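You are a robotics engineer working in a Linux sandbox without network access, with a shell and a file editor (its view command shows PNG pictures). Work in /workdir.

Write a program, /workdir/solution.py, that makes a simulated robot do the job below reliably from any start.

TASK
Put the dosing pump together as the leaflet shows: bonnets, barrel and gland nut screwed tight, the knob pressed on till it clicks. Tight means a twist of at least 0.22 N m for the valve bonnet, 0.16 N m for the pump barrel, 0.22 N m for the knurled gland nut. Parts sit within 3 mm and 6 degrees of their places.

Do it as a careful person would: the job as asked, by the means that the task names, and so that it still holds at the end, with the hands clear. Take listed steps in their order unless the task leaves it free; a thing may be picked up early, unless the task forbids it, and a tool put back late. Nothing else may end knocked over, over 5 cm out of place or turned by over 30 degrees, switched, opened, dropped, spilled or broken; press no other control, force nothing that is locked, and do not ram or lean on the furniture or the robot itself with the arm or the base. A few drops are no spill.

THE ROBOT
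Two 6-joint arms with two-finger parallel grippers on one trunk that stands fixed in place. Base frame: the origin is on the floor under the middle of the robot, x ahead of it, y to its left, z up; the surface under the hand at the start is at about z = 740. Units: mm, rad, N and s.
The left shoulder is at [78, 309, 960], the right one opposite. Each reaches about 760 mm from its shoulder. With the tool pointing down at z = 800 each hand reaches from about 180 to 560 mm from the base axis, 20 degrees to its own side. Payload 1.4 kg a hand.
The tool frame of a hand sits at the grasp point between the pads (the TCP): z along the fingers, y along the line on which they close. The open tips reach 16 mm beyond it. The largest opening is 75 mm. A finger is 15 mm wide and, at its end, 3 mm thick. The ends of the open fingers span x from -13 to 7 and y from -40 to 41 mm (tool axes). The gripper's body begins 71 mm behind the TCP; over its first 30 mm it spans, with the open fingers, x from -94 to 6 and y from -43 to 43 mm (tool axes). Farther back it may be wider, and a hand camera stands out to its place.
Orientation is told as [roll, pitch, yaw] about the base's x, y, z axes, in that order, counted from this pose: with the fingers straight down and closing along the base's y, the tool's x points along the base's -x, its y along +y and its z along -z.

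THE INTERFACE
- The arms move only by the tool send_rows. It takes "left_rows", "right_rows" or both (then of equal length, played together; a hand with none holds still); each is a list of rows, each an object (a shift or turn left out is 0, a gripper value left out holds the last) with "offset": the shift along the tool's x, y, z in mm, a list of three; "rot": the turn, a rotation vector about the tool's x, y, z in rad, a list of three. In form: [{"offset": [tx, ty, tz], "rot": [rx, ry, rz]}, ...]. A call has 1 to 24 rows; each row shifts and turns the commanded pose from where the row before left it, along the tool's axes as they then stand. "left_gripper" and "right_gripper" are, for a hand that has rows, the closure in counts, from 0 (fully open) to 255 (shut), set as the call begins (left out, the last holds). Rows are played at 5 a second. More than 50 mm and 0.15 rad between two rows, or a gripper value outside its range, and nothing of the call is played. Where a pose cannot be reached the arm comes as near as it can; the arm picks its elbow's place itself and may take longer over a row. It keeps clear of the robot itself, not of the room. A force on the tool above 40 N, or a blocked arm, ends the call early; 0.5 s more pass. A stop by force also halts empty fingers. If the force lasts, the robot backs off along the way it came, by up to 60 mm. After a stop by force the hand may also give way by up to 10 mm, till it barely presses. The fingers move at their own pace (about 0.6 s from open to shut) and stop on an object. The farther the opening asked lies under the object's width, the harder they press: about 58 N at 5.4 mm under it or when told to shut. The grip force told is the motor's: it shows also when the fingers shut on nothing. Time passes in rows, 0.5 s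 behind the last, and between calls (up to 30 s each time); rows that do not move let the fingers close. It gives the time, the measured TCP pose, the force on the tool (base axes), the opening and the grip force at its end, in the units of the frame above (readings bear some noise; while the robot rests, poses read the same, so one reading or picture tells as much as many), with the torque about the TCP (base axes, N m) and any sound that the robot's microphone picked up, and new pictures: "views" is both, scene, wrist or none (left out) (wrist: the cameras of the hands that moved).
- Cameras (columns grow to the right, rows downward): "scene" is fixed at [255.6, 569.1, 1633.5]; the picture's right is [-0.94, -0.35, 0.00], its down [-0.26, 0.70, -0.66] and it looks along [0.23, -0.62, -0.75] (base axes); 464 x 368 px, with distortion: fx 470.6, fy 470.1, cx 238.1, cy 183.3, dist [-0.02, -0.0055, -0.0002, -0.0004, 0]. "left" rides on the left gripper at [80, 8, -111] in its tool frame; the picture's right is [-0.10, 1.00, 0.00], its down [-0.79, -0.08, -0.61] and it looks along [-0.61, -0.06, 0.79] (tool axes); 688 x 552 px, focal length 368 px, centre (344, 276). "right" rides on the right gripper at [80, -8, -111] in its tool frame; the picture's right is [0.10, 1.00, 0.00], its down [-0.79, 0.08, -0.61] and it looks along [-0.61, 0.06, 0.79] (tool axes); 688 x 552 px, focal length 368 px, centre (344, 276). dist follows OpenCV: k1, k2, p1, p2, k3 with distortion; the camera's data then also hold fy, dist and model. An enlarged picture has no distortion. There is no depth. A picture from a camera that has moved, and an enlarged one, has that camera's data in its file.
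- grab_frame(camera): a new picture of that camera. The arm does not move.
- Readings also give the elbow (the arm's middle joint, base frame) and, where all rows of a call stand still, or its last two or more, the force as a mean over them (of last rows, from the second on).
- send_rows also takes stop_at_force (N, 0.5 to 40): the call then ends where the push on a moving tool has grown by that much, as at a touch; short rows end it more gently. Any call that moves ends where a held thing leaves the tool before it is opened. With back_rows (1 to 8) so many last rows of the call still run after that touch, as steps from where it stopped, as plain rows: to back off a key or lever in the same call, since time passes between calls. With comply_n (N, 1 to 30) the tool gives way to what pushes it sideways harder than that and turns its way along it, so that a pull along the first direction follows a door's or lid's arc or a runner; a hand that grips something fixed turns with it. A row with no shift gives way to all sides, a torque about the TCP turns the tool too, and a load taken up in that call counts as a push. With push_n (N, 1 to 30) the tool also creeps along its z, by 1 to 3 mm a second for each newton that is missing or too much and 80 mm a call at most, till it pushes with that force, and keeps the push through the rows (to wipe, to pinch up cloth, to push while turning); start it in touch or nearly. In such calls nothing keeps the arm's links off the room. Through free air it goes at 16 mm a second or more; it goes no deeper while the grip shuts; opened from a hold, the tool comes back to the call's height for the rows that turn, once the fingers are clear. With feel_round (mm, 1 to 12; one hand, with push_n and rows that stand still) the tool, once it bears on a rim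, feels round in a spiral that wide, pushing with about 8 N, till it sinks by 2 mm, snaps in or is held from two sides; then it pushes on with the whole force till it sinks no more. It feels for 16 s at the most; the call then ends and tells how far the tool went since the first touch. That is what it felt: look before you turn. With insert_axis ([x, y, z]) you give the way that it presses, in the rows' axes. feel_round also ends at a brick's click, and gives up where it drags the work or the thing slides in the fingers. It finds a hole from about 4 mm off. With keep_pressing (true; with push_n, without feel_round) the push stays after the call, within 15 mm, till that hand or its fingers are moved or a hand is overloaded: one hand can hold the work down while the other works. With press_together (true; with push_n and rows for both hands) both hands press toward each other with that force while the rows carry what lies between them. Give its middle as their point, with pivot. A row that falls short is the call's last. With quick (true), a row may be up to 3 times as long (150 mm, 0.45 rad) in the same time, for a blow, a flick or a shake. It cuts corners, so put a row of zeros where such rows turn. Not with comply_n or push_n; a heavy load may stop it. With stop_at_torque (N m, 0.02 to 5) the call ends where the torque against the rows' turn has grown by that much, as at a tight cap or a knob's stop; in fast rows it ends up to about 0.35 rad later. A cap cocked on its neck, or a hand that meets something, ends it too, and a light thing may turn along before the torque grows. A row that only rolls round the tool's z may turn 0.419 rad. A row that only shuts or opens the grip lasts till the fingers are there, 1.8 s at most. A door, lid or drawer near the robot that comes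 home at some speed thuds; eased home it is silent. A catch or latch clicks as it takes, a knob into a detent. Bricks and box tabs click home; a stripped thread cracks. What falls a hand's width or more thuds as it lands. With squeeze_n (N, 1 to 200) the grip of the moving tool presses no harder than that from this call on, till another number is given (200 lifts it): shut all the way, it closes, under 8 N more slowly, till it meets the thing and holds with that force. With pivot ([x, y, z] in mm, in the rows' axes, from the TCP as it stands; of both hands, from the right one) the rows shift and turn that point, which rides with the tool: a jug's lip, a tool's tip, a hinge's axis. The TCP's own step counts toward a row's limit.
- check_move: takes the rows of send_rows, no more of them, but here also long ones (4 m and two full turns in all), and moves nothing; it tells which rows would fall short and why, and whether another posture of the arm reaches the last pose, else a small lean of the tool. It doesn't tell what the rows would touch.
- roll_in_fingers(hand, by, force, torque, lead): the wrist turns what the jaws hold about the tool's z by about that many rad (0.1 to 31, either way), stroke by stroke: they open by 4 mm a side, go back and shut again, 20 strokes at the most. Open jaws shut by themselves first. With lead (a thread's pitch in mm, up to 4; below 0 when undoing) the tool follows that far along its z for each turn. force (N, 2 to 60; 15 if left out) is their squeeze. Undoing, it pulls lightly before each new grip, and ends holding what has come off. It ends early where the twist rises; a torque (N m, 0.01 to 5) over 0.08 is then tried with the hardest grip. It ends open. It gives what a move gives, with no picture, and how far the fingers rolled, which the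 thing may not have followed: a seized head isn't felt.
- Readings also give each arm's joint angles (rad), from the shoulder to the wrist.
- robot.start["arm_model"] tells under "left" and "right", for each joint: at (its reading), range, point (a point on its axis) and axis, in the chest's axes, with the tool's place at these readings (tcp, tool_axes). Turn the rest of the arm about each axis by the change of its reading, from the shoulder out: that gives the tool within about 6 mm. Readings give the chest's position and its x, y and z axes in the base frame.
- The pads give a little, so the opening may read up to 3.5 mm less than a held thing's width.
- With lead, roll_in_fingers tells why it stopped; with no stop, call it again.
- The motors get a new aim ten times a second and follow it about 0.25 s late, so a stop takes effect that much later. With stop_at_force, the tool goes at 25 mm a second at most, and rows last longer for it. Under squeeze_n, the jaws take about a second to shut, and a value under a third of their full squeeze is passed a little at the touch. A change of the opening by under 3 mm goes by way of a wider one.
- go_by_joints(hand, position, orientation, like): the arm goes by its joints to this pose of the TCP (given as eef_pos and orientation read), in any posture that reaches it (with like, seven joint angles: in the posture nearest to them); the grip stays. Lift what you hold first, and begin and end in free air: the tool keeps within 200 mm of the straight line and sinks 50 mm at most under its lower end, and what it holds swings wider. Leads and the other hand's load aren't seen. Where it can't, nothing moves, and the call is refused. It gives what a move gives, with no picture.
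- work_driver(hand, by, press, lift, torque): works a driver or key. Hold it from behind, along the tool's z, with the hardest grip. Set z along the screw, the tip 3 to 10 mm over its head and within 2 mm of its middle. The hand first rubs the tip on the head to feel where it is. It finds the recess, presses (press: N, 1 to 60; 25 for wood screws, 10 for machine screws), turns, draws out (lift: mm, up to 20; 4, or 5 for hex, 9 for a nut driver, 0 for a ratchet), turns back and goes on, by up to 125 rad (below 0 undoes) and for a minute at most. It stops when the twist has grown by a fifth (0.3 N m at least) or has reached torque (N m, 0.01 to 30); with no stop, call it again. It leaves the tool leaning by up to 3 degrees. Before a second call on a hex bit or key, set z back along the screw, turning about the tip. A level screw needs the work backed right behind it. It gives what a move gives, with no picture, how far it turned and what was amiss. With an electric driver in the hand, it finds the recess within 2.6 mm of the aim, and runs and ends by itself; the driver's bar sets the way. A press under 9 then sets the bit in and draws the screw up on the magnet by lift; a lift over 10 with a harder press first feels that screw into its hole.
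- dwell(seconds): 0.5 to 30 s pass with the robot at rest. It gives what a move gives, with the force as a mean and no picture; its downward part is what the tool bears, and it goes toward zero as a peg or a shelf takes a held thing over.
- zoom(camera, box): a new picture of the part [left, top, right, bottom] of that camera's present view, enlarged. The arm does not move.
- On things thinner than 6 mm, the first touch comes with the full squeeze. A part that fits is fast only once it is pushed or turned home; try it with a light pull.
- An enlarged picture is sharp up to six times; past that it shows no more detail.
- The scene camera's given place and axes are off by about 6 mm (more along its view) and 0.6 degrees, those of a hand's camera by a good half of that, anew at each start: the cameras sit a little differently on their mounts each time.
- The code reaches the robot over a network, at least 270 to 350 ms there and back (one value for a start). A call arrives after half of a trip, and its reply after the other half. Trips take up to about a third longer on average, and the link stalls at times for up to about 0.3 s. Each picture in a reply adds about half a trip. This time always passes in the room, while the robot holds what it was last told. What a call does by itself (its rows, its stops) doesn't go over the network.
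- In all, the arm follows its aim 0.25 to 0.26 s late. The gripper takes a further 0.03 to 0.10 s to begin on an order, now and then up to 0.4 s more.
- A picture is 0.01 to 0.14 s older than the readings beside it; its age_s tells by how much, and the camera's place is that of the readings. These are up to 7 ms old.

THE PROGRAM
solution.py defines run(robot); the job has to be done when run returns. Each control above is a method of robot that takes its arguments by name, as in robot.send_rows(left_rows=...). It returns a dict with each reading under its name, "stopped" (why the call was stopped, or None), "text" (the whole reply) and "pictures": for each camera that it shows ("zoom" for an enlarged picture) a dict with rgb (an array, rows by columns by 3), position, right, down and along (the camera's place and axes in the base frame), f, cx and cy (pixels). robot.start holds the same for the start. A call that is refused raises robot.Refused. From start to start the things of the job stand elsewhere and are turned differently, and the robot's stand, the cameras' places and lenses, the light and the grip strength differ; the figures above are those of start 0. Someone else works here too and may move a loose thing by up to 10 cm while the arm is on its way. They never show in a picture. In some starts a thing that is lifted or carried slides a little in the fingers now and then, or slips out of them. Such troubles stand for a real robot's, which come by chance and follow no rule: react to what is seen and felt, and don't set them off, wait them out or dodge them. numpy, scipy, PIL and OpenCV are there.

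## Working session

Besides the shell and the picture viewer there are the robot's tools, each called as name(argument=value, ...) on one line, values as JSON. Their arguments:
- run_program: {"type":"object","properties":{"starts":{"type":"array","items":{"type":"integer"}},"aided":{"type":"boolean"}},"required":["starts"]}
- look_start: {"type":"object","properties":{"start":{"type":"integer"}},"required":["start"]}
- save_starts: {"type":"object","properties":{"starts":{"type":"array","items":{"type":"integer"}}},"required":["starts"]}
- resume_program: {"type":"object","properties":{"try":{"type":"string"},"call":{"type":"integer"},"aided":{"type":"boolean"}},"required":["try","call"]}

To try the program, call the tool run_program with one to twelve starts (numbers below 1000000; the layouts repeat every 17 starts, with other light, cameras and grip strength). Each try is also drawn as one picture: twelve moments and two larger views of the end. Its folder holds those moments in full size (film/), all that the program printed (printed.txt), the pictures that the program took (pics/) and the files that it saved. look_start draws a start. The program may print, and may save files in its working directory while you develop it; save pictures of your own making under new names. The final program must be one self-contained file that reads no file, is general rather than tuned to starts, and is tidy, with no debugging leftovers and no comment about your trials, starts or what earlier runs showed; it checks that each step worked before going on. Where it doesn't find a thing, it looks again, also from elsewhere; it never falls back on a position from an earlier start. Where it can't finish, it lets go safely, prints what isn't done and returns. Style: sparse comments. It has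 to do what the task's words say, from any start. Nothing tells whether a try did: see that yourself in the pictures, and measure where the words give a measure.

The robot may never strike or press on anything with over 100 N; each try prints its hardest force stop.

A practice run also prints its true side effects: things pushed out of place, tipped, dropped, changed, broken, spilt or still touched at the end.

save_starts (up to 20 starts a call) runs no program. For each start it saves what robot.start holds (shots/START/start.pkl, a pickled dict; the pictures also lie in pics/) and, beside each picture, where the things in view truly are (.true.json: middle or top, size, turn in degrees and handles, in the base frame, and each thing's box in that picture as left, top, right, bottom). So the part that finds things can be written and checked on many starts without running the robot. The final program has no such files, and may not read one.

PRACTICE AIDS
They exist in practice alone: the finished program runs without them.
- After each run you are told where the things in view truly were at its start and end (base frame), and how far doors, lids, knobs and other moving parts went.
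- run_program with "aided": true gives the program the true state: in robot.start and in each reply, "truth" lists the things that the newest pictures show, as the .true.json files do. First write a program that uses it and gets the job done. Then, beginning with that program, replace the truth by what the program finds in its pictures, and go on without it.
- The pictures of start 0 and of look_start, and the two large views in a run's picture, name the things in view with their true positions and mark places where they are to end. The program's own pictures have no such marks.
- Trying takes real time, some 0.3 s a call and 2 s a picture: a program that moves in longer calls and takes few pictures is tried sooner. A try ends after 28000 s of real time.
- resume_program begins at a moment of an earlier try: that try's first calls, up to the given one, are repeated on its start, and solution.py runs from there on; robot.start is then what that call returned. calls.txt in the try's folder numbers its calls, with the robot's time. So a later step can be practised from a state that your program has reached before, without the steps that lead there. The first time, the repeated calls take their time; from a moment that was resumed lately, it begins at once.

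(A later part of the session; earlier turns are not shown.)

```bash
cd /workdir && wc -l src/*.py && cat build.sh && cat src/job.py
```

```text
   203 src/arm.py
    59 src/coil.py
    86 src/dev.py
    41 src/ex0.py
   723 src/job.py
   128 src/kin.py
   189 src/plan.py
   330 src/scene.py
   125 src/shapes.py
   260 src/vision.py
   190 src/world.py
  2334 total
#!/bin/bash
cd /workdir; cat src/{kin,shapes,vision,coil,world,scene,arm,plan,job,dev}.py $1 > solution.py
if [ -n "$2" ]; then echo "STATE = base64.b64decode('$(base64 -w0 $2)')" >> solution.py; else echo "STATE = None" >> solution.py; fi
python -m py_compile solution.py
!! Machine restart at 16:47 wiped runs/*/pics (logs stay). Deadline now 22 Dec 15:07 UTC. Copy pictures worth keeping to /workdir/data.
src/shapes.py (Shape/Coil/SHAPES), src/vision.py (View, candidates, fit_fingers, mask_fingers); lib.py = offline loader (exec's src modules). Finger tip x +-5.8, z 15, 2.9 thick; FINGER sections in vision.py.
Use q=ik(reading) (more precise than joint readings). Nominal mount [80.3,+-8,-111].
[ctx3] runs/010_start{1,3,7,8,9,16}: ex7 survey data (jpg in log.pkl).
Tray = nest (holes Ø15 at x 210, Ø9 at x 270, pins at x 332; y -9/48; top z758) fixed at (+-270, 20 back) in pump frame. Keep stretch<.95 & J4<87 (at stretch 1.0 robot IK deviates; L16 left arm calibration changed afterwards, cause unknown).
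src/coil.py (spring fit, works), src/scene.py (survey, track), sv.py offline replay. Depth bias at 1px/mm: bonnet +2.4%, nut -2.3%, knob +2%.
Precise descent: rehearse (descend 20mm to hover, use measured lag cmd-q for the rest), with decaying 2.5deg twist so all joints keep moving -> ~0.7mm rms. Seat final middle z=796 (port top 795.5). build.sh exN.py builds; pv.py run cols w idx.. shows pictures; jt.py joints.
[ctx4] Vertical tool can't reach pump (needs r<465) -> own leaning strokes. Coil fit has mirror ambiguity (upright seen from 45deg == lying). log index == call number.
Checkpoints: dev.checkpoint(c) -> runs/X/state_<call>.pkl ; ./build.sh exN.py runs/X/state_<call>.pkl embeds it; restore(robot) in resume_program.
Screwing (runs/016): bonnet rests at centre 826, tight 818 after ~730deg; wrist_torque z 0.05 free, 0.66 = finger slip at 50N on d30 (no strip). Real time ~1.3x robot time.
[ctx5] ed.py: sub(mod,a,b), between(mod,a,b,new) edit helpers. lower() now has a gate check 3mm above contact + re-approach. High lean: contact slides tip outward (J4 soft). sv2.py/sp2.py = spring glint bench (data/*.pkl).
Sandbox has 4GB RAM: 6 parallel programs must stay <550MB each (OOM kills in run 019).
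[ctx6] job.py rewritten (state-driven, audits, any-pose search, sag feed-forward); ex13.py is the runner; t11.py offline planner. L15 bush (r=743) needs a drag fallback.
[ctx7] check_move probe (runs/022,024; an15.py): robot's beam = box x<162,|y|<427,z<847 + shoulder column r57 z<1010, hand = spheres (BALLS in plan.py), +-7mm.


# Survey poses: distance and bearing from the shoulder, height, lean, turn of the heading.
SURVEY = [(320, 45, 960, 0, -10), (455, 40, 1000, 24, 0), (455, 8, 1000, 24, 0), (455, -24, 1000, 24, 0),
          (320, -42, 960, 0, 10), (280, -5, 940, -18, 0)]
FLAT = np.array([[np.cos(a), np.sin(a), 0] for a in np.arange(12) * np.pi / 12])


def cheapest(options):
    return min(options, key=lambda option: option[0], default=(np.inf,))


class Cell:
    """Both arms over the table: moving about and looking."""

    def __init__(self, robot):
        self.scene = Scene()
        self.arms = [Arm(robot, self.scene, hand) for hand in ("right", "left")]
        self.parked, self.sweeps = set(), 0

    @property
    def carrier(self):
        return next((arm for arm in self.arms if arm.load is not None), None)

    def solids(self, *but):
        return [solid for solid in self.scene.things + self.scene.boxes if solid not in but]

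    def go(self, arm, T, **options):
        for other in self.arms:
            if other is not arm:
                self.park(other)
        self.parked.discard(arm)
        arm.follow(route(arm, T, self.solids(), options.get("opening", round(arm.width))), **options)

    def park(self, arm):
        if arm not in self.parked:
            arm.follow(route(arm, pose(attitude(arm.side * 1.1, .1), [200, 570 * arm.side, 990]), self.solids(), 40))
            self.parked.add(arm)

    def look_from(self, arm, T):
        self.go(arm, T, still=4, views="wrist", **{"opening": 75} if arm.load is None else {})
        picture = arm.reply["pictures"][arm.hand]
        if arm.rig.finger_mount is arm.rig.told_mount and arm.load is None:
            arm.find_fingers()
        return arm.develop(picture)

    def sweep(self):
        """Arms and poses that show the whole table, from other places each time."""
        swing, self.sweeps = (0, 13, -9)[self.sweeps % 3], self.sweeps + 1
        for arm in self.arms:
            for distance, angle, height, lean, turn in SURVEY:
                a = rad(angle + swing) * arm.side
                place = np.r_[arm.chain.base + distance * np.array([np.cos(a), np.sin(a)]), height]
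                yield arm, pose(attitude(a + rad(turn) * arm.side, rad(lean)), place)

    def viewpoints(self, place, pitch, turns):
        """Arms and poses that show a place from about that far off the vertical, from each of these sides."""
        for turn in turns:
            options = []
            for arm in [self.carrier] if self.carrier else self.arms:
                heading = bearing(place[:2] - arm.chain.base) + turn
                for more, distance in product(rad([0, 10, 20, 30, 40]), (230, 280, 330)):
                    R = attitude(heading, pitch + more - rad(16 if arm.load is None else 8))
                    T = pose(R, place - distance * attitude(heading, pitch + more)[:, 2] - R @ arm.rig.mount[:3, 3])
                    cost = strain(arm, T)[1] + 3 * crowding(T, outline(arm, 75), self.solids()) + 3 * more + distance / 300
                    cost += .8 * (arm in self.parked) + 3 * screened(T @ arm.rig.mount, place, self.solids())
                    options.append((cost, arm, T))
            if np.isfinite(cheapest(options)[0]):
                yield cheapest(options)[1:]

    def survey(self):
        looks = []
        while self.scene.pump is None:
            if self.sweeps == 3:
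                raise Trouble("the pump's body can't be found")
            looks = [self.look_from(arm, T) for arm, T in self.sweep()]
            self.scene.make_sense(looks)
        for place in self.scene.glints(looks):
            if len(self.scene.of("spring")) < 2:
                self.seek_spring(place)

    def coil_at(self, place, axes, turn):
        """The spring near a place, if there is one, and the line of sight to it."""
        for arm, T in islice(self.viewpoints(place, rad(12), (turn, turn / 2, -turn)), 1):
            self.observe(arm, self.look_from(arm, T))
            look = arm.close_up(place[None], 30)
            C, hint = look.camera, Thing(World(), SHAPES["spring"], place, UP, None, 1)
            middle, clear = apply(inv(C), place), self.scene.unhidden(look, hint, -8)
            sight = fit_coil(look.view, middle, axes @ C[:3, :3], 14, lambda P: clear(P - middle))
            sight = fit_coil(look.view, sight.middle, sight.axis, 2, lambda P: clear(P - middle))
            log("spring?", place, sight.score, apply(C, sight.middle), C[:3, :3] @ sight.axis)
            if sight.score > LEAST["spring"] and all(norm(apply(C, sight.middle) - t.middle) > 10 for t in self.scene.things):
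                return self.scene.settle(look, sight), C[:3, :3] @ unit(sight.middle)
        return None, None

    def seek_spring(self, place, turn=0):
        """A coil looks the same when mirrored along the line of sight: one that seems to lie gets a second look."""
        if any(norm(level(spring.middle - place)) < 12 for spring in self.scene.of("spring")):
            return None
        spring, ray = self.coil_at(place, np.vstack([UP, FLAT]), turn)
        if spring is not None and spring.axis is not UP:
            self.scene.forget(spring)
            axes = np.array([spring.axis, spring.axis - 2 * ray * (ray @ spring.axis)])
            second = self.coil_at(spring.middle.copy(), axes, turn + np.copysign(1, spring.middle[1]))[0]
            if second is not None:
                return second
            self.scene.things.append(spring)
        return spring

    def spot(self, arm, look, kind, anyhow, near=None):
        """Add a part that the picture shows where nothing is known to be, if an enlarged picture bears it out."""
        shape, C = SHAPES[kind], look.camera
        sights = self.scene.strays(look, shape, anyhow)
        for sight in [s for s in sights if near is None or norm(apply(C, s.middle) - near) < 130][:3]:
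            close = arm.close_up(apply(C, part_points(shape, sight.middle, sight.axis)), 10)
            for density, slack in ((2, 2), (3, .5)):
                sight = close.view.reduced(sight.middle[2], density).refine(shape, sight.middle, sight.axis, slack, .1)
            log("stray?", kind, sight.score, quality(close.view.reduced(sight.middle[2], 1.2), sight), apply(C, sight.middle), C[:3, :3] @ sight.axis)
            if sight.score > LEAST.get(kind, .5) + .03:
                return self.scene.settle(close, sight)

    def search(self, kind, near=None):
        """Look for a loose part, first round a place and then all over the table; tells whether it is found."""
        log("SEARCH", kind, near)
        round_it = () if near is None else self.viewpoints(np.r_[near[:2], TABLE + 10], rad(10), (0, .8, -.8))
        for k, (arm, T) in enumerate(chain(round_it, self.sweep())):
            look = self.look_from(arm, T)
            self.observe(arm, look)
            if kind == "spring":
                found = any(self.seek_spring(place, .4 * (k % 3 - 1)) for place in self.scene.glints([look])[:3])
            else:
                found = self.spot(arm, look, kind, False) or self.spot(arm, look, kind, True)
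            if found:
                return True
        return False

    def observe(self, arm, look, strained=False):
        """Update the scene and the pose of the load from a picture, and follow parts that someone has moved."""
        if strained:
            look.spread = Rig.STRAINED
        look.shows_load = arm.load is not None and self.check_load(arm, look)
        self.scene.track(look)
        for thing in [] if strained else list(self.scene.things):
            if thing.loose and thing.kind != "spring" and not look.shows(thing) and self.scene.in_plain_view(look, thing):
                if self.spot(arm, look, thing.kind, False, thing.middle):
                    log("MOVED", thing.kind, thing.middle, self.scene.things[-1].middle)
                    self.scene.forget(thing)

    def check_load(self, arm, look):
        """Correct the load's pose in the fingers, also when it has slid; tells whether it is seen."""
        shape, middle, axis = arm.load
        M, view = arm.rig.mount, look.view

        def fit(middle, axis, slack):
            middle, axis = apply(inv(M), middle), axis @ M[:3, :3]
            if shape.kind == "spring":
                return fit_coil(view, middle, axis, 1.5 * slack)
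            sight = view.reduced(140, 2).refine(shape, middle, axis, slack, depth=.02)
            return view.reduced(140, 5).refine(shape, sight.middle, sight.axis, .4, depth=.02)

        sight, least = fit(middle, axis, 2.5), LEAST.get(shape.kind, .5)
        if sight.score < least + .1 and shape.kind != "spring":
            slides = np.stack(np.meshgrid(np.arange(-10, 10.1), 0, np.arange(-6, 14.1)), -1).reshape(-1, 3)
            guesses = []
            for angle in rad(np.arange(-45, 46, 5)):
                R = rot([0, angle, 0])
                places = PINCH + R @ (middle - PINCH) + slides
                values = merit(shape, view.reduced(140, 1.3).scores(shape, apply(inv(M), places), R @ axis @ M[:3, :3], 120))
                guesses.append((.06 * abs(angle) - values.max(), places[values.argmax()], R @ axis))
            slid = fit(*cheapest(guesses)[1:], 1.5)
            sight = slid if slid.score > max(sight.score, least) + .05 else sight
        R, ray = block_diag(M[:3, :3], M[:3, :3]), np.r_[sight.middle, 0, 0, 0]
        miss = np.r_[apply(M, sight.middle) - middle, M[:3, :3] @ sight.axis - axis]
        doubt = R @ (sight.covariance + .02 ** 2 * np.outer(ray, ray)) @ R.T
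        log("   load", shape.kind, sight.score, miss[:3], np.degrees(miss[3:]))
        if sight.score > least:
            prior, down = np.diag(np.r_[.8, .3, .8, .03, .01, .03] ** 2), np.r_[arm.pose[2, :3], 0, 0, 0]
            if miss @ np.linalg.solve(prior + doubt, miss) > 20:
                prior = np.diag(np.r_[2, .3, 2, .15, .01, .15] ** 2) + 4 ** 2 * np.outer(down, down)
                log("   SLID")
            change = prior @ np.linalg.solve(prior + doubt, miss)
            arm.load = Load(shape, middle + change[:3], unit(axis + change[3:]))
        view.hide(shape, apply(inv(M), arm.load.middle), arm.load.axis @ M[:3, :3])
< truncated lines 227-490 >
...k(self, site):
        return [site] + [thing for (_, under), thing in self.fitted.items() if under is site]

    def goal(self, kind, site, height=0):
        """Where a part's middle is, so far above its rest; the bush starts on the rod, which may lean."""
        bottom, under = PLACES[kind]
        base = self.fitted.get((under, site), site).middle
        if kind == "bush":
            base = base + ramp(height, 24, 44) * (self.fitted.get(("piston", site), site).middle - base)
        return np.r_[base[:2], bottom + TRAVEL.get(kind, 0) + SHAPES[kind].height / 2 + height]

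    def rise(self, kind, site):
        return max(thing.top for thing in self.stack(site)) + HOVER + SHAPES[kind].height / 2 - self.goal(kind, site)[2]

    def direct(self, holds, kind, site, *but):
        return self.best_hold(holds, self.goal(kind, site), self.rise(kind, site), self.solids(*but, *self.stack(site)), 8)

    def relay(self, thing, holds, site):
        """The cheapest way by a free spot on the table: its cost, the first hold and how the part is set down."""
        solids, best = self.solids(thing), (np.inf,)
        for cost, hold, middle, tilt, turns in self.settings(holds, solids, thing.axis is UP) if holds else []:
            if cost + 1 < best[0]:
                turned = rot((bearing(middle[:2] - hold.arm.chain.base) + turns[0]) * UP)
                axis = UP if abs(tilt) < .6 else turned @ [np.sin(tilt), 0, np.cos(tilt)]
                there = Thing(World(), thing.shape, middle, axis, None, 1)
                rest = min(self.direct(self.holds(there, solids), thing.kind, site, thing)[0], 40 - 5 * axis[0])
                best = cheapest([best, (cost + rest, hold, middle, tilt, turns)])
                if best[0] < cheapest(holds).cost + (1.5 if thing.axis is UP else 9):
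                    break
        return best

    def shift(self, thing, way):
        _, hold, *setting = way
        self.take(thing, hold)
        self.set_down(hold.arm, *setting)

    def fetch(self, kind, site):
        """Take a part in a way that suits its place, moving it to a better spot first if need be."""
        others = [port for port in self.sites(kind) if port is not site and (kind, port) not in self.fitted]
        for _ in range(5):
            if not self.scene.loose(kind) and not self.search(kind):
                raise Trouble(f"a {kind} can't be found")
            thing = min(self.scene.loose(kind), key=lambda t: norm(t.middle - site.middle) - sum(norm(t.middle - p.middle) for p in others))
            holds = list(self.holds(thing, self.round_about(thing)))
            cost, hold = self.direct(holds, kind, site, thing)
            way = self.relay(thing, holds, site) if cost > 3 else (np.inf,)
            log("fetch", kind, cost, way[0], len(holds))
            if np.isfinite(cost) and cost < way[0] + 2:
                return self.take(thing, hold)
            if np.isinf(way[0]):
                if thing.shape.height < 2 * thing.shape.radius:
                    self.drag(thing)
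                self.scene.forget(thing)
                raise Lost(kind, thing.middle, "can't be reached")
            self.shift(thing, way)
        raise Trouble(f"the {kind} can't be held as it has to go in")

    def clear_the_way(self):
        """Move the parts that the growing pump would shield while they can still be reached."""
        coming, gone = [], []
        for kind in PLACES:
            for thing in self.scene.loose(kind) if coming else []:
                if thing not in self.reachable and thing in self.scene.things:
                    self.reachable.append(thing)
                    later = self.solids(thing, *gone) + coming
                    if not any(hold.cost < 4 for hold in self.holds(thing, later)):
                        holds = list(self.holds(thing, self.solids(thing)))
                        log("shielded", kind, cheapest(holds)[0], cheapest(self.holds(thing, later))[0])
                        if cheapest(holds)[0] < cheapest(self.holds(thing, later))[0] - 2:
                            way = self.relay(thing, holds, self.sites(kind)[0])
                            if np.isfinite(way[0]):
                                self.shift(thing, way)
            gone += self.scene.loose(kind)
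            coming += [Thing(World(), SHAPES[kind], self.goal(kind, site), UP, None, 1)
                       for site in self.sites(kind) if (kind, site) not in self.fitted]

    def expect(self, kind, site, down=0):
        """Take a part to be on the pump, so far below its rest; of the piston only the top of its rod shows."""
        if (kind, site) in self.fitted:
            self.scene.forget(self.fitted[kind, site])
        middle = self.goal(kind, site) - down * UP
        if kind == "piston":
            spread = 2 if ("bush", site) in self.fitted else 5
            thing = self.scene.thing(SHAPES["rod"], np.r_[middle[:2], ROD], UP, ROD - SHAPES["rod"].height / 2, spread)
        else:
            thing = self.scene.thing(SHAPES[kind], middle, UP, None, 2)
        thing.loose, self.fitted[kind, site] = False, thing
        self.scene.things.append(thing)
        return thing

    def sits(self, kind, site, down=0, arm=None):
        """Whether a part is in its place, by the arm's last picture or from other sides; None if it isn't seen at all."""
        thing, seen = self.expect(kind, site, down), None
        place = thing.middle.copy()
        for arm, T in chain([(arm, None)] * (arm is not None), self.viewpoints(place, rad(30), (0, .7, -.7))):
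            if T is not None:
                self.look_from(arm, T)
            look = self.inspect(arm, thing)
            log("  sits?", kind, look.shows(thing), thing.middle - place, look.shows(thing) and np.degrees(look.tilt(thing)), truth(arm, kind, place))
            if look.shows(thing):
                seen = bool(kind == "piston" or norm(thing.middle - place) < 3 and look.tilt(thing) < rad(9))
                if seen:
                    break
        return seen

    def check(self, kind, site, arm=None):
        """Make sure that a part rests in its place; if it doesn't, it counts as loose again."""
        seen = self.sits(kind, site, 0, arm)
        if not seen:
            thing = self.fitted.pop((kind, site))
            self.done.discard((kind, site))
            if seen is None:
                self.scene.forget(thing)
                raise Lost(kind, thing.middle, "isn't on the pump")
            thing.loose = True
            raise Trouble(f"the {kind} doesn't sit right")

    def insert(self, kind, site):
        arm, solids = self.carrier, self.solids(*self.stack(site))
        arm.clicked = False
        left = self.lower(arm, lambda height: self.goal(kind, site, height), self.rise(kind, site), solids, 1.4, 3)
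        if kind == "knob":
            return self.press(arm, site)
        if 2.5 < left[2] < 7:
            arm.push(2.5)
            log("  pushed", apply(arm.pose, arm.load.middle) - self.goal(kind, site), arm.reply[arm.hand + "_ft_force"])
            arm.push(0)
        if 2 < left[2] < 12:
            look = arm.look()
            self.observe(arm, look, True)
            left = apply(look.camera @ inv(arm.rig.mount), arm.load.middle) - self.goal(kind, site)
        log("  seen", left, arm.reply[arm.hand + "_ft_force"], truth(arm, kind, site.middle))
        if left[2] > {"ring": 3.5, "piston": 12}.get(kind, 4.5) or norm(left[:2]) > 6:
            raise Trouble(f"the {kind} doesn't go in")
        self.expect(kind, site)
        self.let_go(arm)
        self.check(kind, site, arm)

    def press(self, arm, site):
        """Press the knob on, harder and harder till it clicks."""
        for force in (4, 8, 12, 16, 20, 24):
            left = apply(arm.pose, arm.load.middle) - self.goal("knob", site)
            log("  press", force, left, arm.reply[arm.hand + "_ft_force"], arm.clicked, truth(arm, "knob"))
            if arm.clicked or norm(left[:2]) > 6 or left[2] < -14:
                break
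            with suppress(Stopped):
                arm.push(force)
        arm.push(0)
        if not arm.clicked and apply(arm.pose, arm.load.middle)[2] > self.goal("knob", site)[2] - 1:
            raise Trouble("the knob doesn't go on")
        thing = self.expect("knob", site, TRAVEL["knob"])
        self.let_go(arm)
        if not self.sits("knob", site, TRAVEL["knob"], arm) and not arm.clicked:
            self.scene.forget(self.fitted.pop(("knob", site)))
            raise Lost("knob", thing.middle, "didn't click")

    def screw(self, kind, site):
        thing, (tips, width, twist) = self.fitted[kind, site], THREADS[kind]
        solids, rise, options = self.solids(*self.stack(site)), self.rise(kind, site) - tips + 7, []
        for arm, lean in product(self.arms, LEANS[LEANS >= 0]):
            load = held(thing.shape, lean, tips)
            first, last, entry = widest_stroke(arm, load, self.goal(kind, site) - 4 * UP, rise, width + 12, solids)
            options.append((last - first + .5 * lean + .3 * (arm in self.parked), arm, load, first, last, entry))
        _, arm, load, first, last, entry = cheapest(options)
        log("screw", kind, arm.hand, np.degrees([slant(load), first, last, entry]))
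        if first - last < .3:
            raise Trouble(f"there is no room to turn the {kind}")
        self.hover(arm, carrying(load, thing.middle + rise * UP, entry), thing, opening=width + 12, squeeze_n=30)
        start, heading, tight = (thing.middle + np.r_[site.middle[:2], thing.middle[2]]) / 2, entry, False
        arm.carry_on([carrying(load, start, heading)], 4)
        middle, turned = start, 0
        while not tight and turned < 5.5 * np.pi:
            arm.follow(arm.rig.joints(carrying(load, middle, np.linspace(heading, first, 60)))[0], 35, 4, still=2)
            arm.send(still=6, opening=0)
            log("  shut", arm.width, arm.reply[arm.hand + "_finger_force"], apply(arm.pose, load.middle) - middle)
            angle, tight = self.stroke(arm, middle, first - last, twist)
            heading, turned = first - angle, turned + angle
            middle = np.r_[start[:2], max(start[2] - turned * PITCH / 2 / np.pi, self.goal(kind, site)[2] - TRAVEL[kind])]
            self.expect(kind, site, self.goal(kind, site)[2] - middle[2])
            arm.send(still=3, opening=width + 12)
        arm.follow(arm.rig.joints(carrying(load, middle, np.linspace(heading, entry, 60)))[0], 35, 4, still=0)
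        arm.follow(arm.line(carrying(load, middle + rise * UP, entry)), 8, 4, still=4, views="wrist")
        arm.command = None
        log("  screwed", np.degrees(turned), tight)
        home = self.sits(kind, site, TRAVEL[kind], arm) or turned > 3.7 * np.pi
        if not (tight and home):
            raise Trouble(f"the {kind} doesn't come tight in its place")

    def stroke(self, arm, middle, angle, twist):
        """Swing the shut hand clockwise round a part; gives how far it came and whether the part is tight."""
        start, aim = arm.pose, 0

        def swing(angles, **options):
            R = rot(np.multiply.outer(-angles, UP))
            sink = np.multiply.outer(1.5 + angles * PITCH / 2 / np.pi, UP)
            T = pose(R @ start[:3, :3], middle + R @ (start[:3, 3] - middle) - sink)
            with suppress(Stopped):
                arm.send(arm.lead(arm.rig.joints(T)[0]), **options)
            came = angles[-1] - rotvec(arm.pose[:3, :3] @ T[-1, :3, :3].T)[2]
            log("   turn", np.degrees([angles[-1], came]), arm.pose[:3, 3] - T[-1, :3, 3], arm.reply[arm.hand + "_ft_force"], arm.reply[arm.hand + "_wrist_torque"])
            return came, arm.reply[arm.hand + "_wrist_torque"][2]

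        while aim < angle - .01:
            angles = np.minimum(aim + rad(4) * np.arange(1, 23), angle)
            came, torque = swing(np.unique(angles), still=0, stop_at_torque=twist + .08)
            aim = angles[-1]
            if arm.reply["stopped"] or torque > twist:
                for aim in came + rad(np.arange(1.5, 7.6)):
                    came, torque = swing(np.array([aim]), still=2)
                    if torque > twist + .17:
                        return came, True
        return came, False

    def audit(self):
        """After a mishap at the pump, look whether the parts that lie open on it are still in their places."""
        for (kind, site), thing in list(self.fitted.items()):
            if thing is self.stack(site)[-1] and kind not in TRAVEL:
                self.check(kind, site)
        self.unsure = False

    def advance(self, kind, site, regrip):
        """Do a step, from whatever state an earlier try of it has left."""
        if self.carrier and (regrip or self.missing or self.carrier.load.shape.kind != kind):
            self.put_away(self.carrier)
        while self.missing:
            self.search(*self.missing.pop())
        if self.unsure:
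            self.audit()
        if (kind, site) not in self.fitted and not self.carrier and len(self.scene.of(kind)) < COUNT[kind]:
            with suppress(Trouble):
                self.check(kind, site)
        if (kind, site) not in self.fitted:
            if ("piston", site) in self.fitted:
                self.sits("piston", site)
            if not self.carrier:
                self.clear_the_way()
                self.fetch(kind, site)
            self.unsure = True
            self.insert(kind, site)
        if kind in THREADS:
            self.screw(kind, site)
        self.unsure = False
        self.done.add((kind, site))

    def assemble(self):
        self.survey()
        self.missing = [(kind, None) for kind in PLACES for _ in range(COUNT[kind] - len(self.scene.of(kind)))]
        log([(t.kind, t.middle.round().tolist()) for t in self.scene.things])
        checkpoint(self)
        self.work()

    def work(self):
        failures, trouble = Counter(), None
        while self.to_do():
            step = self.to_do()[0]
            try:
                if trouble:
                    self.back_off()
                self.advance(*step, isinstance(trouble, Misheld) or failures[step] % 3 == 0)
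                trouble, self.used = None, []
                checkpoint(self)
            except (Trouble, self.arms[0].robot.Refused) as mishap:
                log("TROUBLE", mishap)
                checkpoint(self)
                trouble = mishap
                failures[step] += 1
                if isinstance(trouble, Lost):
                    self.missing.append((trouble.kind, trouble.place))
                if failures[step] > 9:
                    raise

    def withdraw(self):
        """Set down what is held, and take the hands clear."""
        for action in (self.back_off, lambda: self.carrier and self.put_away(self.carrier), self.back_off,
                       *[partial(self.park, arm) for arm in self.arms]):
            with suppress(Trouble, self.arms[0].robot.Refused):
                action()
```

```bash
cd /workdir && sed -n 178,450p src/job.py
```

```text
            if miss @ np.linalg.solve(prior + doubt, miss) > 20:
                prior = np.diag(np.r_[2, .3, 2, .15, .01, .15] ** 2) + 4 ** 2 * np.outer(down, down)
                log("   SLID")
            change = prior @ np.linalg.solve(prior + doubt, miss)
            arm.load = Load(shape, middle + change[:3], unit(axis + change[3:]))
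        view.hide(shape, apply(inv(M), arm.load.middle), arm.load.axis @ M[:3, :3])
        return sight.score > least

    def inspect(self, arm, thing=None):
        """Look at a thing and at the load, enlarged if the last picture doesn't show them; gives the picture used."""
        look, points = arm.glance(), []
        self.observe(arm, look)
        if thing in self.scene.things and not look.shows(thing):
            points.append(part_points(thing.shape, thing.middle, thing.axis))
        if arm.load is not None and not look.shows_load:
            points.append(apply(arm.pose, part_points(*arm.load)))
        if points:
            look = arm.close_up(np.vstack(points), 12)
            self.observe(arm, look)
        return look

    def hover(self, arm, T, thing=None, **options):
        """Come slowly down to a pose over a thing and look; the way further down is then rehearsed."""
        arm.tilt = arm.lean_in(T)
        self.go(arm, arm.tipped(shifted(T, RUN_UP * UP), 2 * arm.tilt), still=0, **options)
        arm.follow(arm.line(arm.tipped(T, arm.tilt)), 2, 1, still=3, views="wrist")
        return self.inspect(arm, thing)

    def back_off(self):
        """Rise clear of wherever a step went wrong."""
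        for arm in self.arms:
            if arm not in self.parked:
                if arm.load is None:
                    arm.send(still=3, opening=min(75, round(arm.width) + 12))
                for _ in range(8):
                    if clearances(arm.pose, outline(arm, round(arm.width)), self.solids()).min() > 14:
                        break
                    T = arm.rig.tool(raised(arm, arm.q, arm.pose[2, 3] + 20, 0), arm.sense)
                    arm.follow(arm.line(T), 7, 5, still=0)


Hold = namedtuple("Hold", "cost arm load heading tilt")
DRAG = 70
SPOTS = np.array([[x, y, TABLE] for x in range(220, 460, 15) for y in range(-420, 421, 15)])


def headroom(shape, tilt=0):
    """How far the fingers rise to be well above a part that they were round."""
    return (shape.height - GRIP[shape.kind][0] if abs(np.sin(tilt)) < .5 else shape.radius) + 22


class Handling(Cell):
    """Taking parts and setting them down."""

    def __init__(self, robot):
        super().__init__(robot)
        self.used = []

    def round_about(self, thing):
        """The solids other than a part itself and what it sits on."""
        return self.solids(*[t for t in self.scene.things if t is thing or not t.loose and norm(level(t.middle - thing.middle)) < 10])

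    def holds(self, thing, solids):
        """All ways in which an arm can take a part; those that were tried in vain cost more."""
        shape, (tips, width) = thing.shape, GRIP[thing.kind]
        axes = [thing.axis] + [-thing.axis] * (thing.kind in ("spring", "ring"))
        ways = [(bearing(axis * side), side * np.arccos(axis[2])) for axis in axes for side in (1, -1)]
        if abs(thing.axis[2]) > .97:
            ways = [(None, np.pi * (thing.axis[2] < 0))]
        for arm, (heading, tilt) in product(self.arms, ways):
            outward = bearing(thing.middle[:2] - arm.chain.base)
            turns = TURNS if heading is None else np.array([(heading - outward + np.pi) % (2 * np.pi) - np.pi])
            for lean, far in product(LEANS, (False, True)):
                if far and lean < rad(45):
                    continue
                load = held(shape, lean, tips, tilt)
                load = at_the_tips(load, lean) if far else load
                cost, best = best_heading(arm, load, thing.middle, headroom(shape, tilt), [width + 14], solids, tilt, turns)
                cost += sum(arm is old.arm and shape is old.load.shape and load.axis @ old.load.axis > .99 for old in self.used[:-1])
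                if np.isfinite(cost):
                    yield Hold(cost + 2 * far + .3 * (arm in self.parked) + .5 * abs(lean - rad(15)), arm, load, best, tilt)

    def best_hold(self, holds, middle, rise, solids, care=1, tilt=0, turns=TURNS):
        """The hold that also suits setting the part down at a place, with the cost of both."""
        best = np.inf, None
        for hold in sorted(holds, key=lambda hold: hold.cost):
            lean = (slant(hold.load) - tilt + np.pi) % (2 * np.pi) - np.pi
            cost = hold.cost + care * ramp(abs(lean), rad(30), rad(60)) ** 2
            if cost < best[0] and -.8 < lean < 1.4:
                width = GRIP[hold.load.shape.kind][1] + 9
                cost += best_heading(hold.arm, hold.load, middle, rise, [width], solids, tilt, turns)[0]
                best = cheapest([best, (cost, hold)])
        return best

    def free_spots(self, shape, solids):
        """Places on the mat with room round them, those in front of the pump first."""
        room = np.min([solid.distance(SPOTS + 5 * UP) for solid in solids], 0) - shape.radius
        value = np.minimum(room, 55) - .1 * norm(SPOTS - [310, self.scene.pump[1, 3] / 2, TABLE], axis=1)
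        fit = (room > 22) & self.scene.in_workspace(SPOTS, -20)
        return SPOTS[peaks(SPOTS, np.where(fit, value, -np.inf), 70, 6, -np.inf)]

    def settings(self, holds, solids, upright):
        """Ways to set a part down on the table: the cost, the hold, the place of its middle, its tilt and headings."""
        shape = holds[0].load.shape
        ways = [(4 * (shape.kind == "poppet"), 0, TURNS)]
        if not upright:
            ways += [(2, TIPPING[shape.kind], TURNS)] if shape.kind in TIPPING else []
            ways += [(0, side * LYING.get(shape.kind, np.pi / 2), TURNS[[k]]) for k in (23, 17, 29, 10, 36, 2, 44) for side in (1, -1)]
        for spot, (extra, tilt, turns) in product(self.free_spots(shape, solids), ways):
            middle = spot + shape.rest(tilt) * UP
            cost, hold = self.best_hold(holds, middle, HOVER, solids, 1, tilt, turns)
            if np.isfinite(cost):
                yield cost + extra, hold, middle, tilt, turns

    def take(self, thing, hold):
        _, arm, load, heading, tilt = hold
        width = GRIP[thing.kind][1]
        self.used.append(hold)
        log("take", thing.kind, thing.middle, hold.cost, arm.hand, np.degrees([slant(load), heading, tilt]))
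        above = shifted(carrying(load, thing.middle, heading, tilt), headroom(thing.shape, tilt) * UP)
        look = self.hover(arm, above, thing, opening=width + 14, squeeze_n=200)
        if thing not in self.scene.things:
            raise Trouble(f"the {thing.kind} was moved")
        if not look.shows(thing) and self.scene.in_plain_view(look, thing):
            self.scene.forget(thing)
            raise Lost(thing.kind, thing.middle, "isn't where it was")
        if abs(thing.axis[2]) < .97:
            heading = bearing(thing.axis * np.sign(thing.axis[:2] @ [np.cos(heading), np.sin(heading)]))
        T = carrying(load, thing.middle, heading, tilt)
        if headroom(thing.shape, tilt) > 45:
            arm.carry_on([shifted(T, 14 * UP)], 4, still=2)
        for _ in range(2):
            arm.carry_on([T], 3, still=3)
            log("  down", arm.pose[:3, 3] - T[:3, 3])
            if not 2.5 < norm(arm.pose[:3, 3] - T[:3, 3]) < 8:
                break
        if norm(arm.pose[:3, 3] - T[:3, 3]) > 4.5:
            raise Trouble(f"the fingers don't get round the {thing.kind}")
        arm.send(still=5, opening=0)
        log("  shut", arm.width, arm.reply[arm.hand + "_finger_force"])
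        T, under = arm.pose, [t for t in self.solids(thing) if t not in self.round_about(thing)]
        self.scene.forget(thing)
        if abs(arm.width - width + 1) > 4:
            raise Lost(thing.kind, thing.middle, "didn't come between the fingers")
        axis = thing.axis @ T[:3, :3]
        arm.load = Load(thing.shape, apply(inv(T), thing.middle) * [1, 0, 1], unit(axis * [1, 0, 1]) * np.sign(axis @ load.axis))
        rise = max([25] + [t.top + HOVER - thing.bottom[2] for t in under])
        arm.follow(arm.line(shifted(T, rise * UP)), 8, 4)

    def lower(self, arm, goal, rise, solids, within, tries, tilt=0, turns=TURNS):
        """Bring the load down; `goal` gives the place of its middle for each height left. Returns how far off it ends."""
        shape, middle, axis = arm.load
        cost, heading = best_heading(arm, arm.load, goal(0), rise, [round(arm.width) + 9], solids, tilt, turns)
        if np.isinf(cost):
            raise Misheld(f"the {shape.kind} is held so that it can't get to its place")

        def at(height):
            T = carrying(arm.load, goal(height), heading, tilt)
            return arm.tipped(T, arm.tilt * max(0, 1 + (height - rise) / min(rise, RUN_UP)))

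        def aside():
            return norm(level(apply(arm.pose, arm.foot) - apply(at(rise), arm.foot)))

        self.hover(arm, carrying(arm.load, goal(rise), heading, tilt))
        log("  hover", apply(arm.pose, arm.foot) - apply(at(rise), arm.foot), np.degrees([heading, slant(arm.load)]))
        if norm(arm.load.axis - axis) > .12 or norm(arm.load.middle - middle) > 7:
            raise Trouble(f"the {shape.kind} has slid in the fingers")
        trims = []
        for attempt in range(5):
            trims.append(arm.trim)
            if attempt or aside() > 2.5 * within:
                sense = arm.sense
                arm.follow(arm.line(at(rise + 12)), 8, 4, still=0)
                arm.sense = sense
            arm.carry_on([at(rise - 4), at(rise - 10)], 1.7, np.mean(trims[-3:], 0), still=3)
            log("  gate", apply(arm.pose, arm.foot) - apply(at(rise - 10), arm.foot), np.degrees(arm.trim - np.mean(trims, 0)))
            if aside() < within * (1 + attempt / 5):
                break
        else:
            raise Misheld(f"the {shape.kind} doesn't come over its place")
        heights = [rise - RUN_UP] * int(rise > RUN_UP)
        if rise > RUN_UP + 24:
            arm.carry_on([at(rise - RUN_UP), at(23)], 1.7 + rise / 60, still=2)
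            log("  halfway", apply(arm.pose, arm.foot) - apply(at(23), arm.foot))
            heights = [17]
        trim, aim = arm.trim, np.zeros(3)
        for _ in range(tries):
            arm.carry_on([shifted(at(height), aim) for height in heights + [-1.5]], 2, trim, still=3)
            left = apply(arm.pose, arm.load.middle) - goal(0)
            log("  reading", left)
            if not 4 < left[2] < 18:
                break
            heights, aim = [left[2] + 8, left[2] + 3], aim - .6 * level(left)
        return left

    def let_go(self, arm, tilt=0):
        """Relax the joints, open the fingers, rise and take a picture."""
        shape, arm.load = arm.load.shape, None
        arm.send([arm.q], still=1)
        arm.send(still=3, opening=GRIP[shape.kind][1] + 9)
        arm.follow(arm.line(shifted(arm.pose, headroom(shape, tilt) * UP)), 8, 4, still=4, views="wrist")

    def set_down(self, arm, middle, tilt, turns):
        shape = arm.load.shape
        middle = middle + level(self.lower(arm, lambda height: middle + height * UP, HOVER, self.solids(), 4, 1, tilt, turns))
        if abs(tilt) < .6:
            thing = self.scene.thing(shape, np.r_[middle[:2], TABLE + shape.height / 2], UP, TABLE, 1.5 + 8 * tilt)
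        else:
            thing = self.scene.thing(shape, middle, arm.pose[:3, :3] @ arm.load.axis, None, 2)
        self.scene.things.append(thing)
        self.let_go(arm, tilt)
        look = self.inspect(arm, thing)
        log("  set down", shape.kind, look.shows(thing), thing.middle - middle, truth(arm, shape.kind, middle))

    def drag(self, thing):
        """Draw a part that is too far off to grip nearer, with a fingertip on it; a hand rolled on its side reaches further."""
        options, top = [], np.r_[thing.middle[:2], thing.top]
        for arm, lean, roll, swerve in product(self.arms, rad(np.arange(44, 72, 2)), rad([-100, -80, 80, 100]), (0, .4, -.4)):
            heading = bearing(top[:2] - arm.chain.base)
            R, tips = attitude(heading, lean) @ rot(roll * UP), hand_points(0)[:12]
            tip = tips[(tips @ R[2]).argmin()]
            T, pull = pose(R, top + [2, 0, 0] @ rot(-heading * UP) - R @ tip), [-DRAG, 0, 0] @ rot(-(heading + swerve) * UP)
            cost = effort(arm, shifted(T, np.outer([0, .5, 1], pull) - 4 * UP), 25, [0], self.solids(thing)).max()
            room = min(solid.distance(thing.middle + np.outer([.5, 1], pull)).min() for solid in self.solids(thing))
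            options.append((cost + 2 * lean + abs(swerve) + 9 * ramp(room - thing.shape.radius, 20, 0), arm, T, pull))
        cost, arm, T, pull = cheapest(options)
        log("drag", thing.kind, cost, arm.hand, T[:3, 2], T[:3, 0], pull)
        if np.isfinite(cost):
            self.hover(arm, shifted(T, 25 * UP), thing, opening=0, squeeze_n=10)
            T = shifted(T, level(thing.middle - top))
            arm.carry_on([shifted(T, 6 * UP)], 3, still=2)
            log("  above", arm.pose[:3, 3] - T[:3, 3], truth(arm, thing.kind))
            arm.carry_on([T, shifted(T, -10 * UP), shifted(T, pull - 10 * UP)], 3, still=2)
            log("  dragged", arm.pose[:3, 3] - T[:3, 3] - pull, arm.reply[arm.hand + "_ft_force"], truth(arm, thing.kind))
            arm.follow(arm.line(shifted(arm.pose, 30 * UP)), 8, 4)

    def put_away(self, arm):
        """Set the load down wherever that is easiest."""
        for upright in (True, False):
            way = cheapest(self.settings([Hold(0, arm, arm.load, 0, 0)], self.solids(), upright))
            if np.isfinite(way[0]):
                return self.set_down(arm, *way[2:])
        raise Trouble(f"there is no place to set the {arm.load.shape.kind} down")


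# Height of each part's bottom in the finished pump, and the part whose axis it is centred on.
PLACES = {"seat": (787.5, "port"), "poppet": (791, "seat"), "spring": (814, "poppet"), "bonnet": (783.3, "seat"),
          "ring": (794, "boss"), "barrel": (783.3, "ring"), "piston": (801.5, "barrel"), "bush": (856.3, "barrel"),
          "nut": (850.3, "barrel"), "knob": (896, "piston")}
# How far a part still goes down as it is screwed or pressed.
TRAVEL = {"bonnet": 8, "barrel": 8, "nut": 8, "knob": 5}
# Screwed parts: where the fingertips end, the width there, the twist asked for.
THREADS = {"bonnet": (7, 42, .22), "barrel": (42, 40, .16), "nut": (6, 50, .22)}
PITCH, ROD = 4, 898.5


class Assembly(Handling):
    """The leaflet's steps; a step is a kind of part and the port or boss that it belongs on."""

    def __init__(self, robot):
        super().__init__(robot)
        self.fitted, self.done, self.reachable, self.missing, self.unsure = {}, set(), [], [], False

    def sites(self, kind):
        return self.scene.of("port" if COUNT[kind] == 2 else "boss")

    def to_do(self):
        return [(kind, site) for kind in PLACES for site in self.sites(kind) if (kind, site) not in self.done]

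    def stack(self, site):
        return [site] + [thing for (_, under), thing in self.fitted.items() if under is site]

    def goal(self, kind, site, height=0):
```

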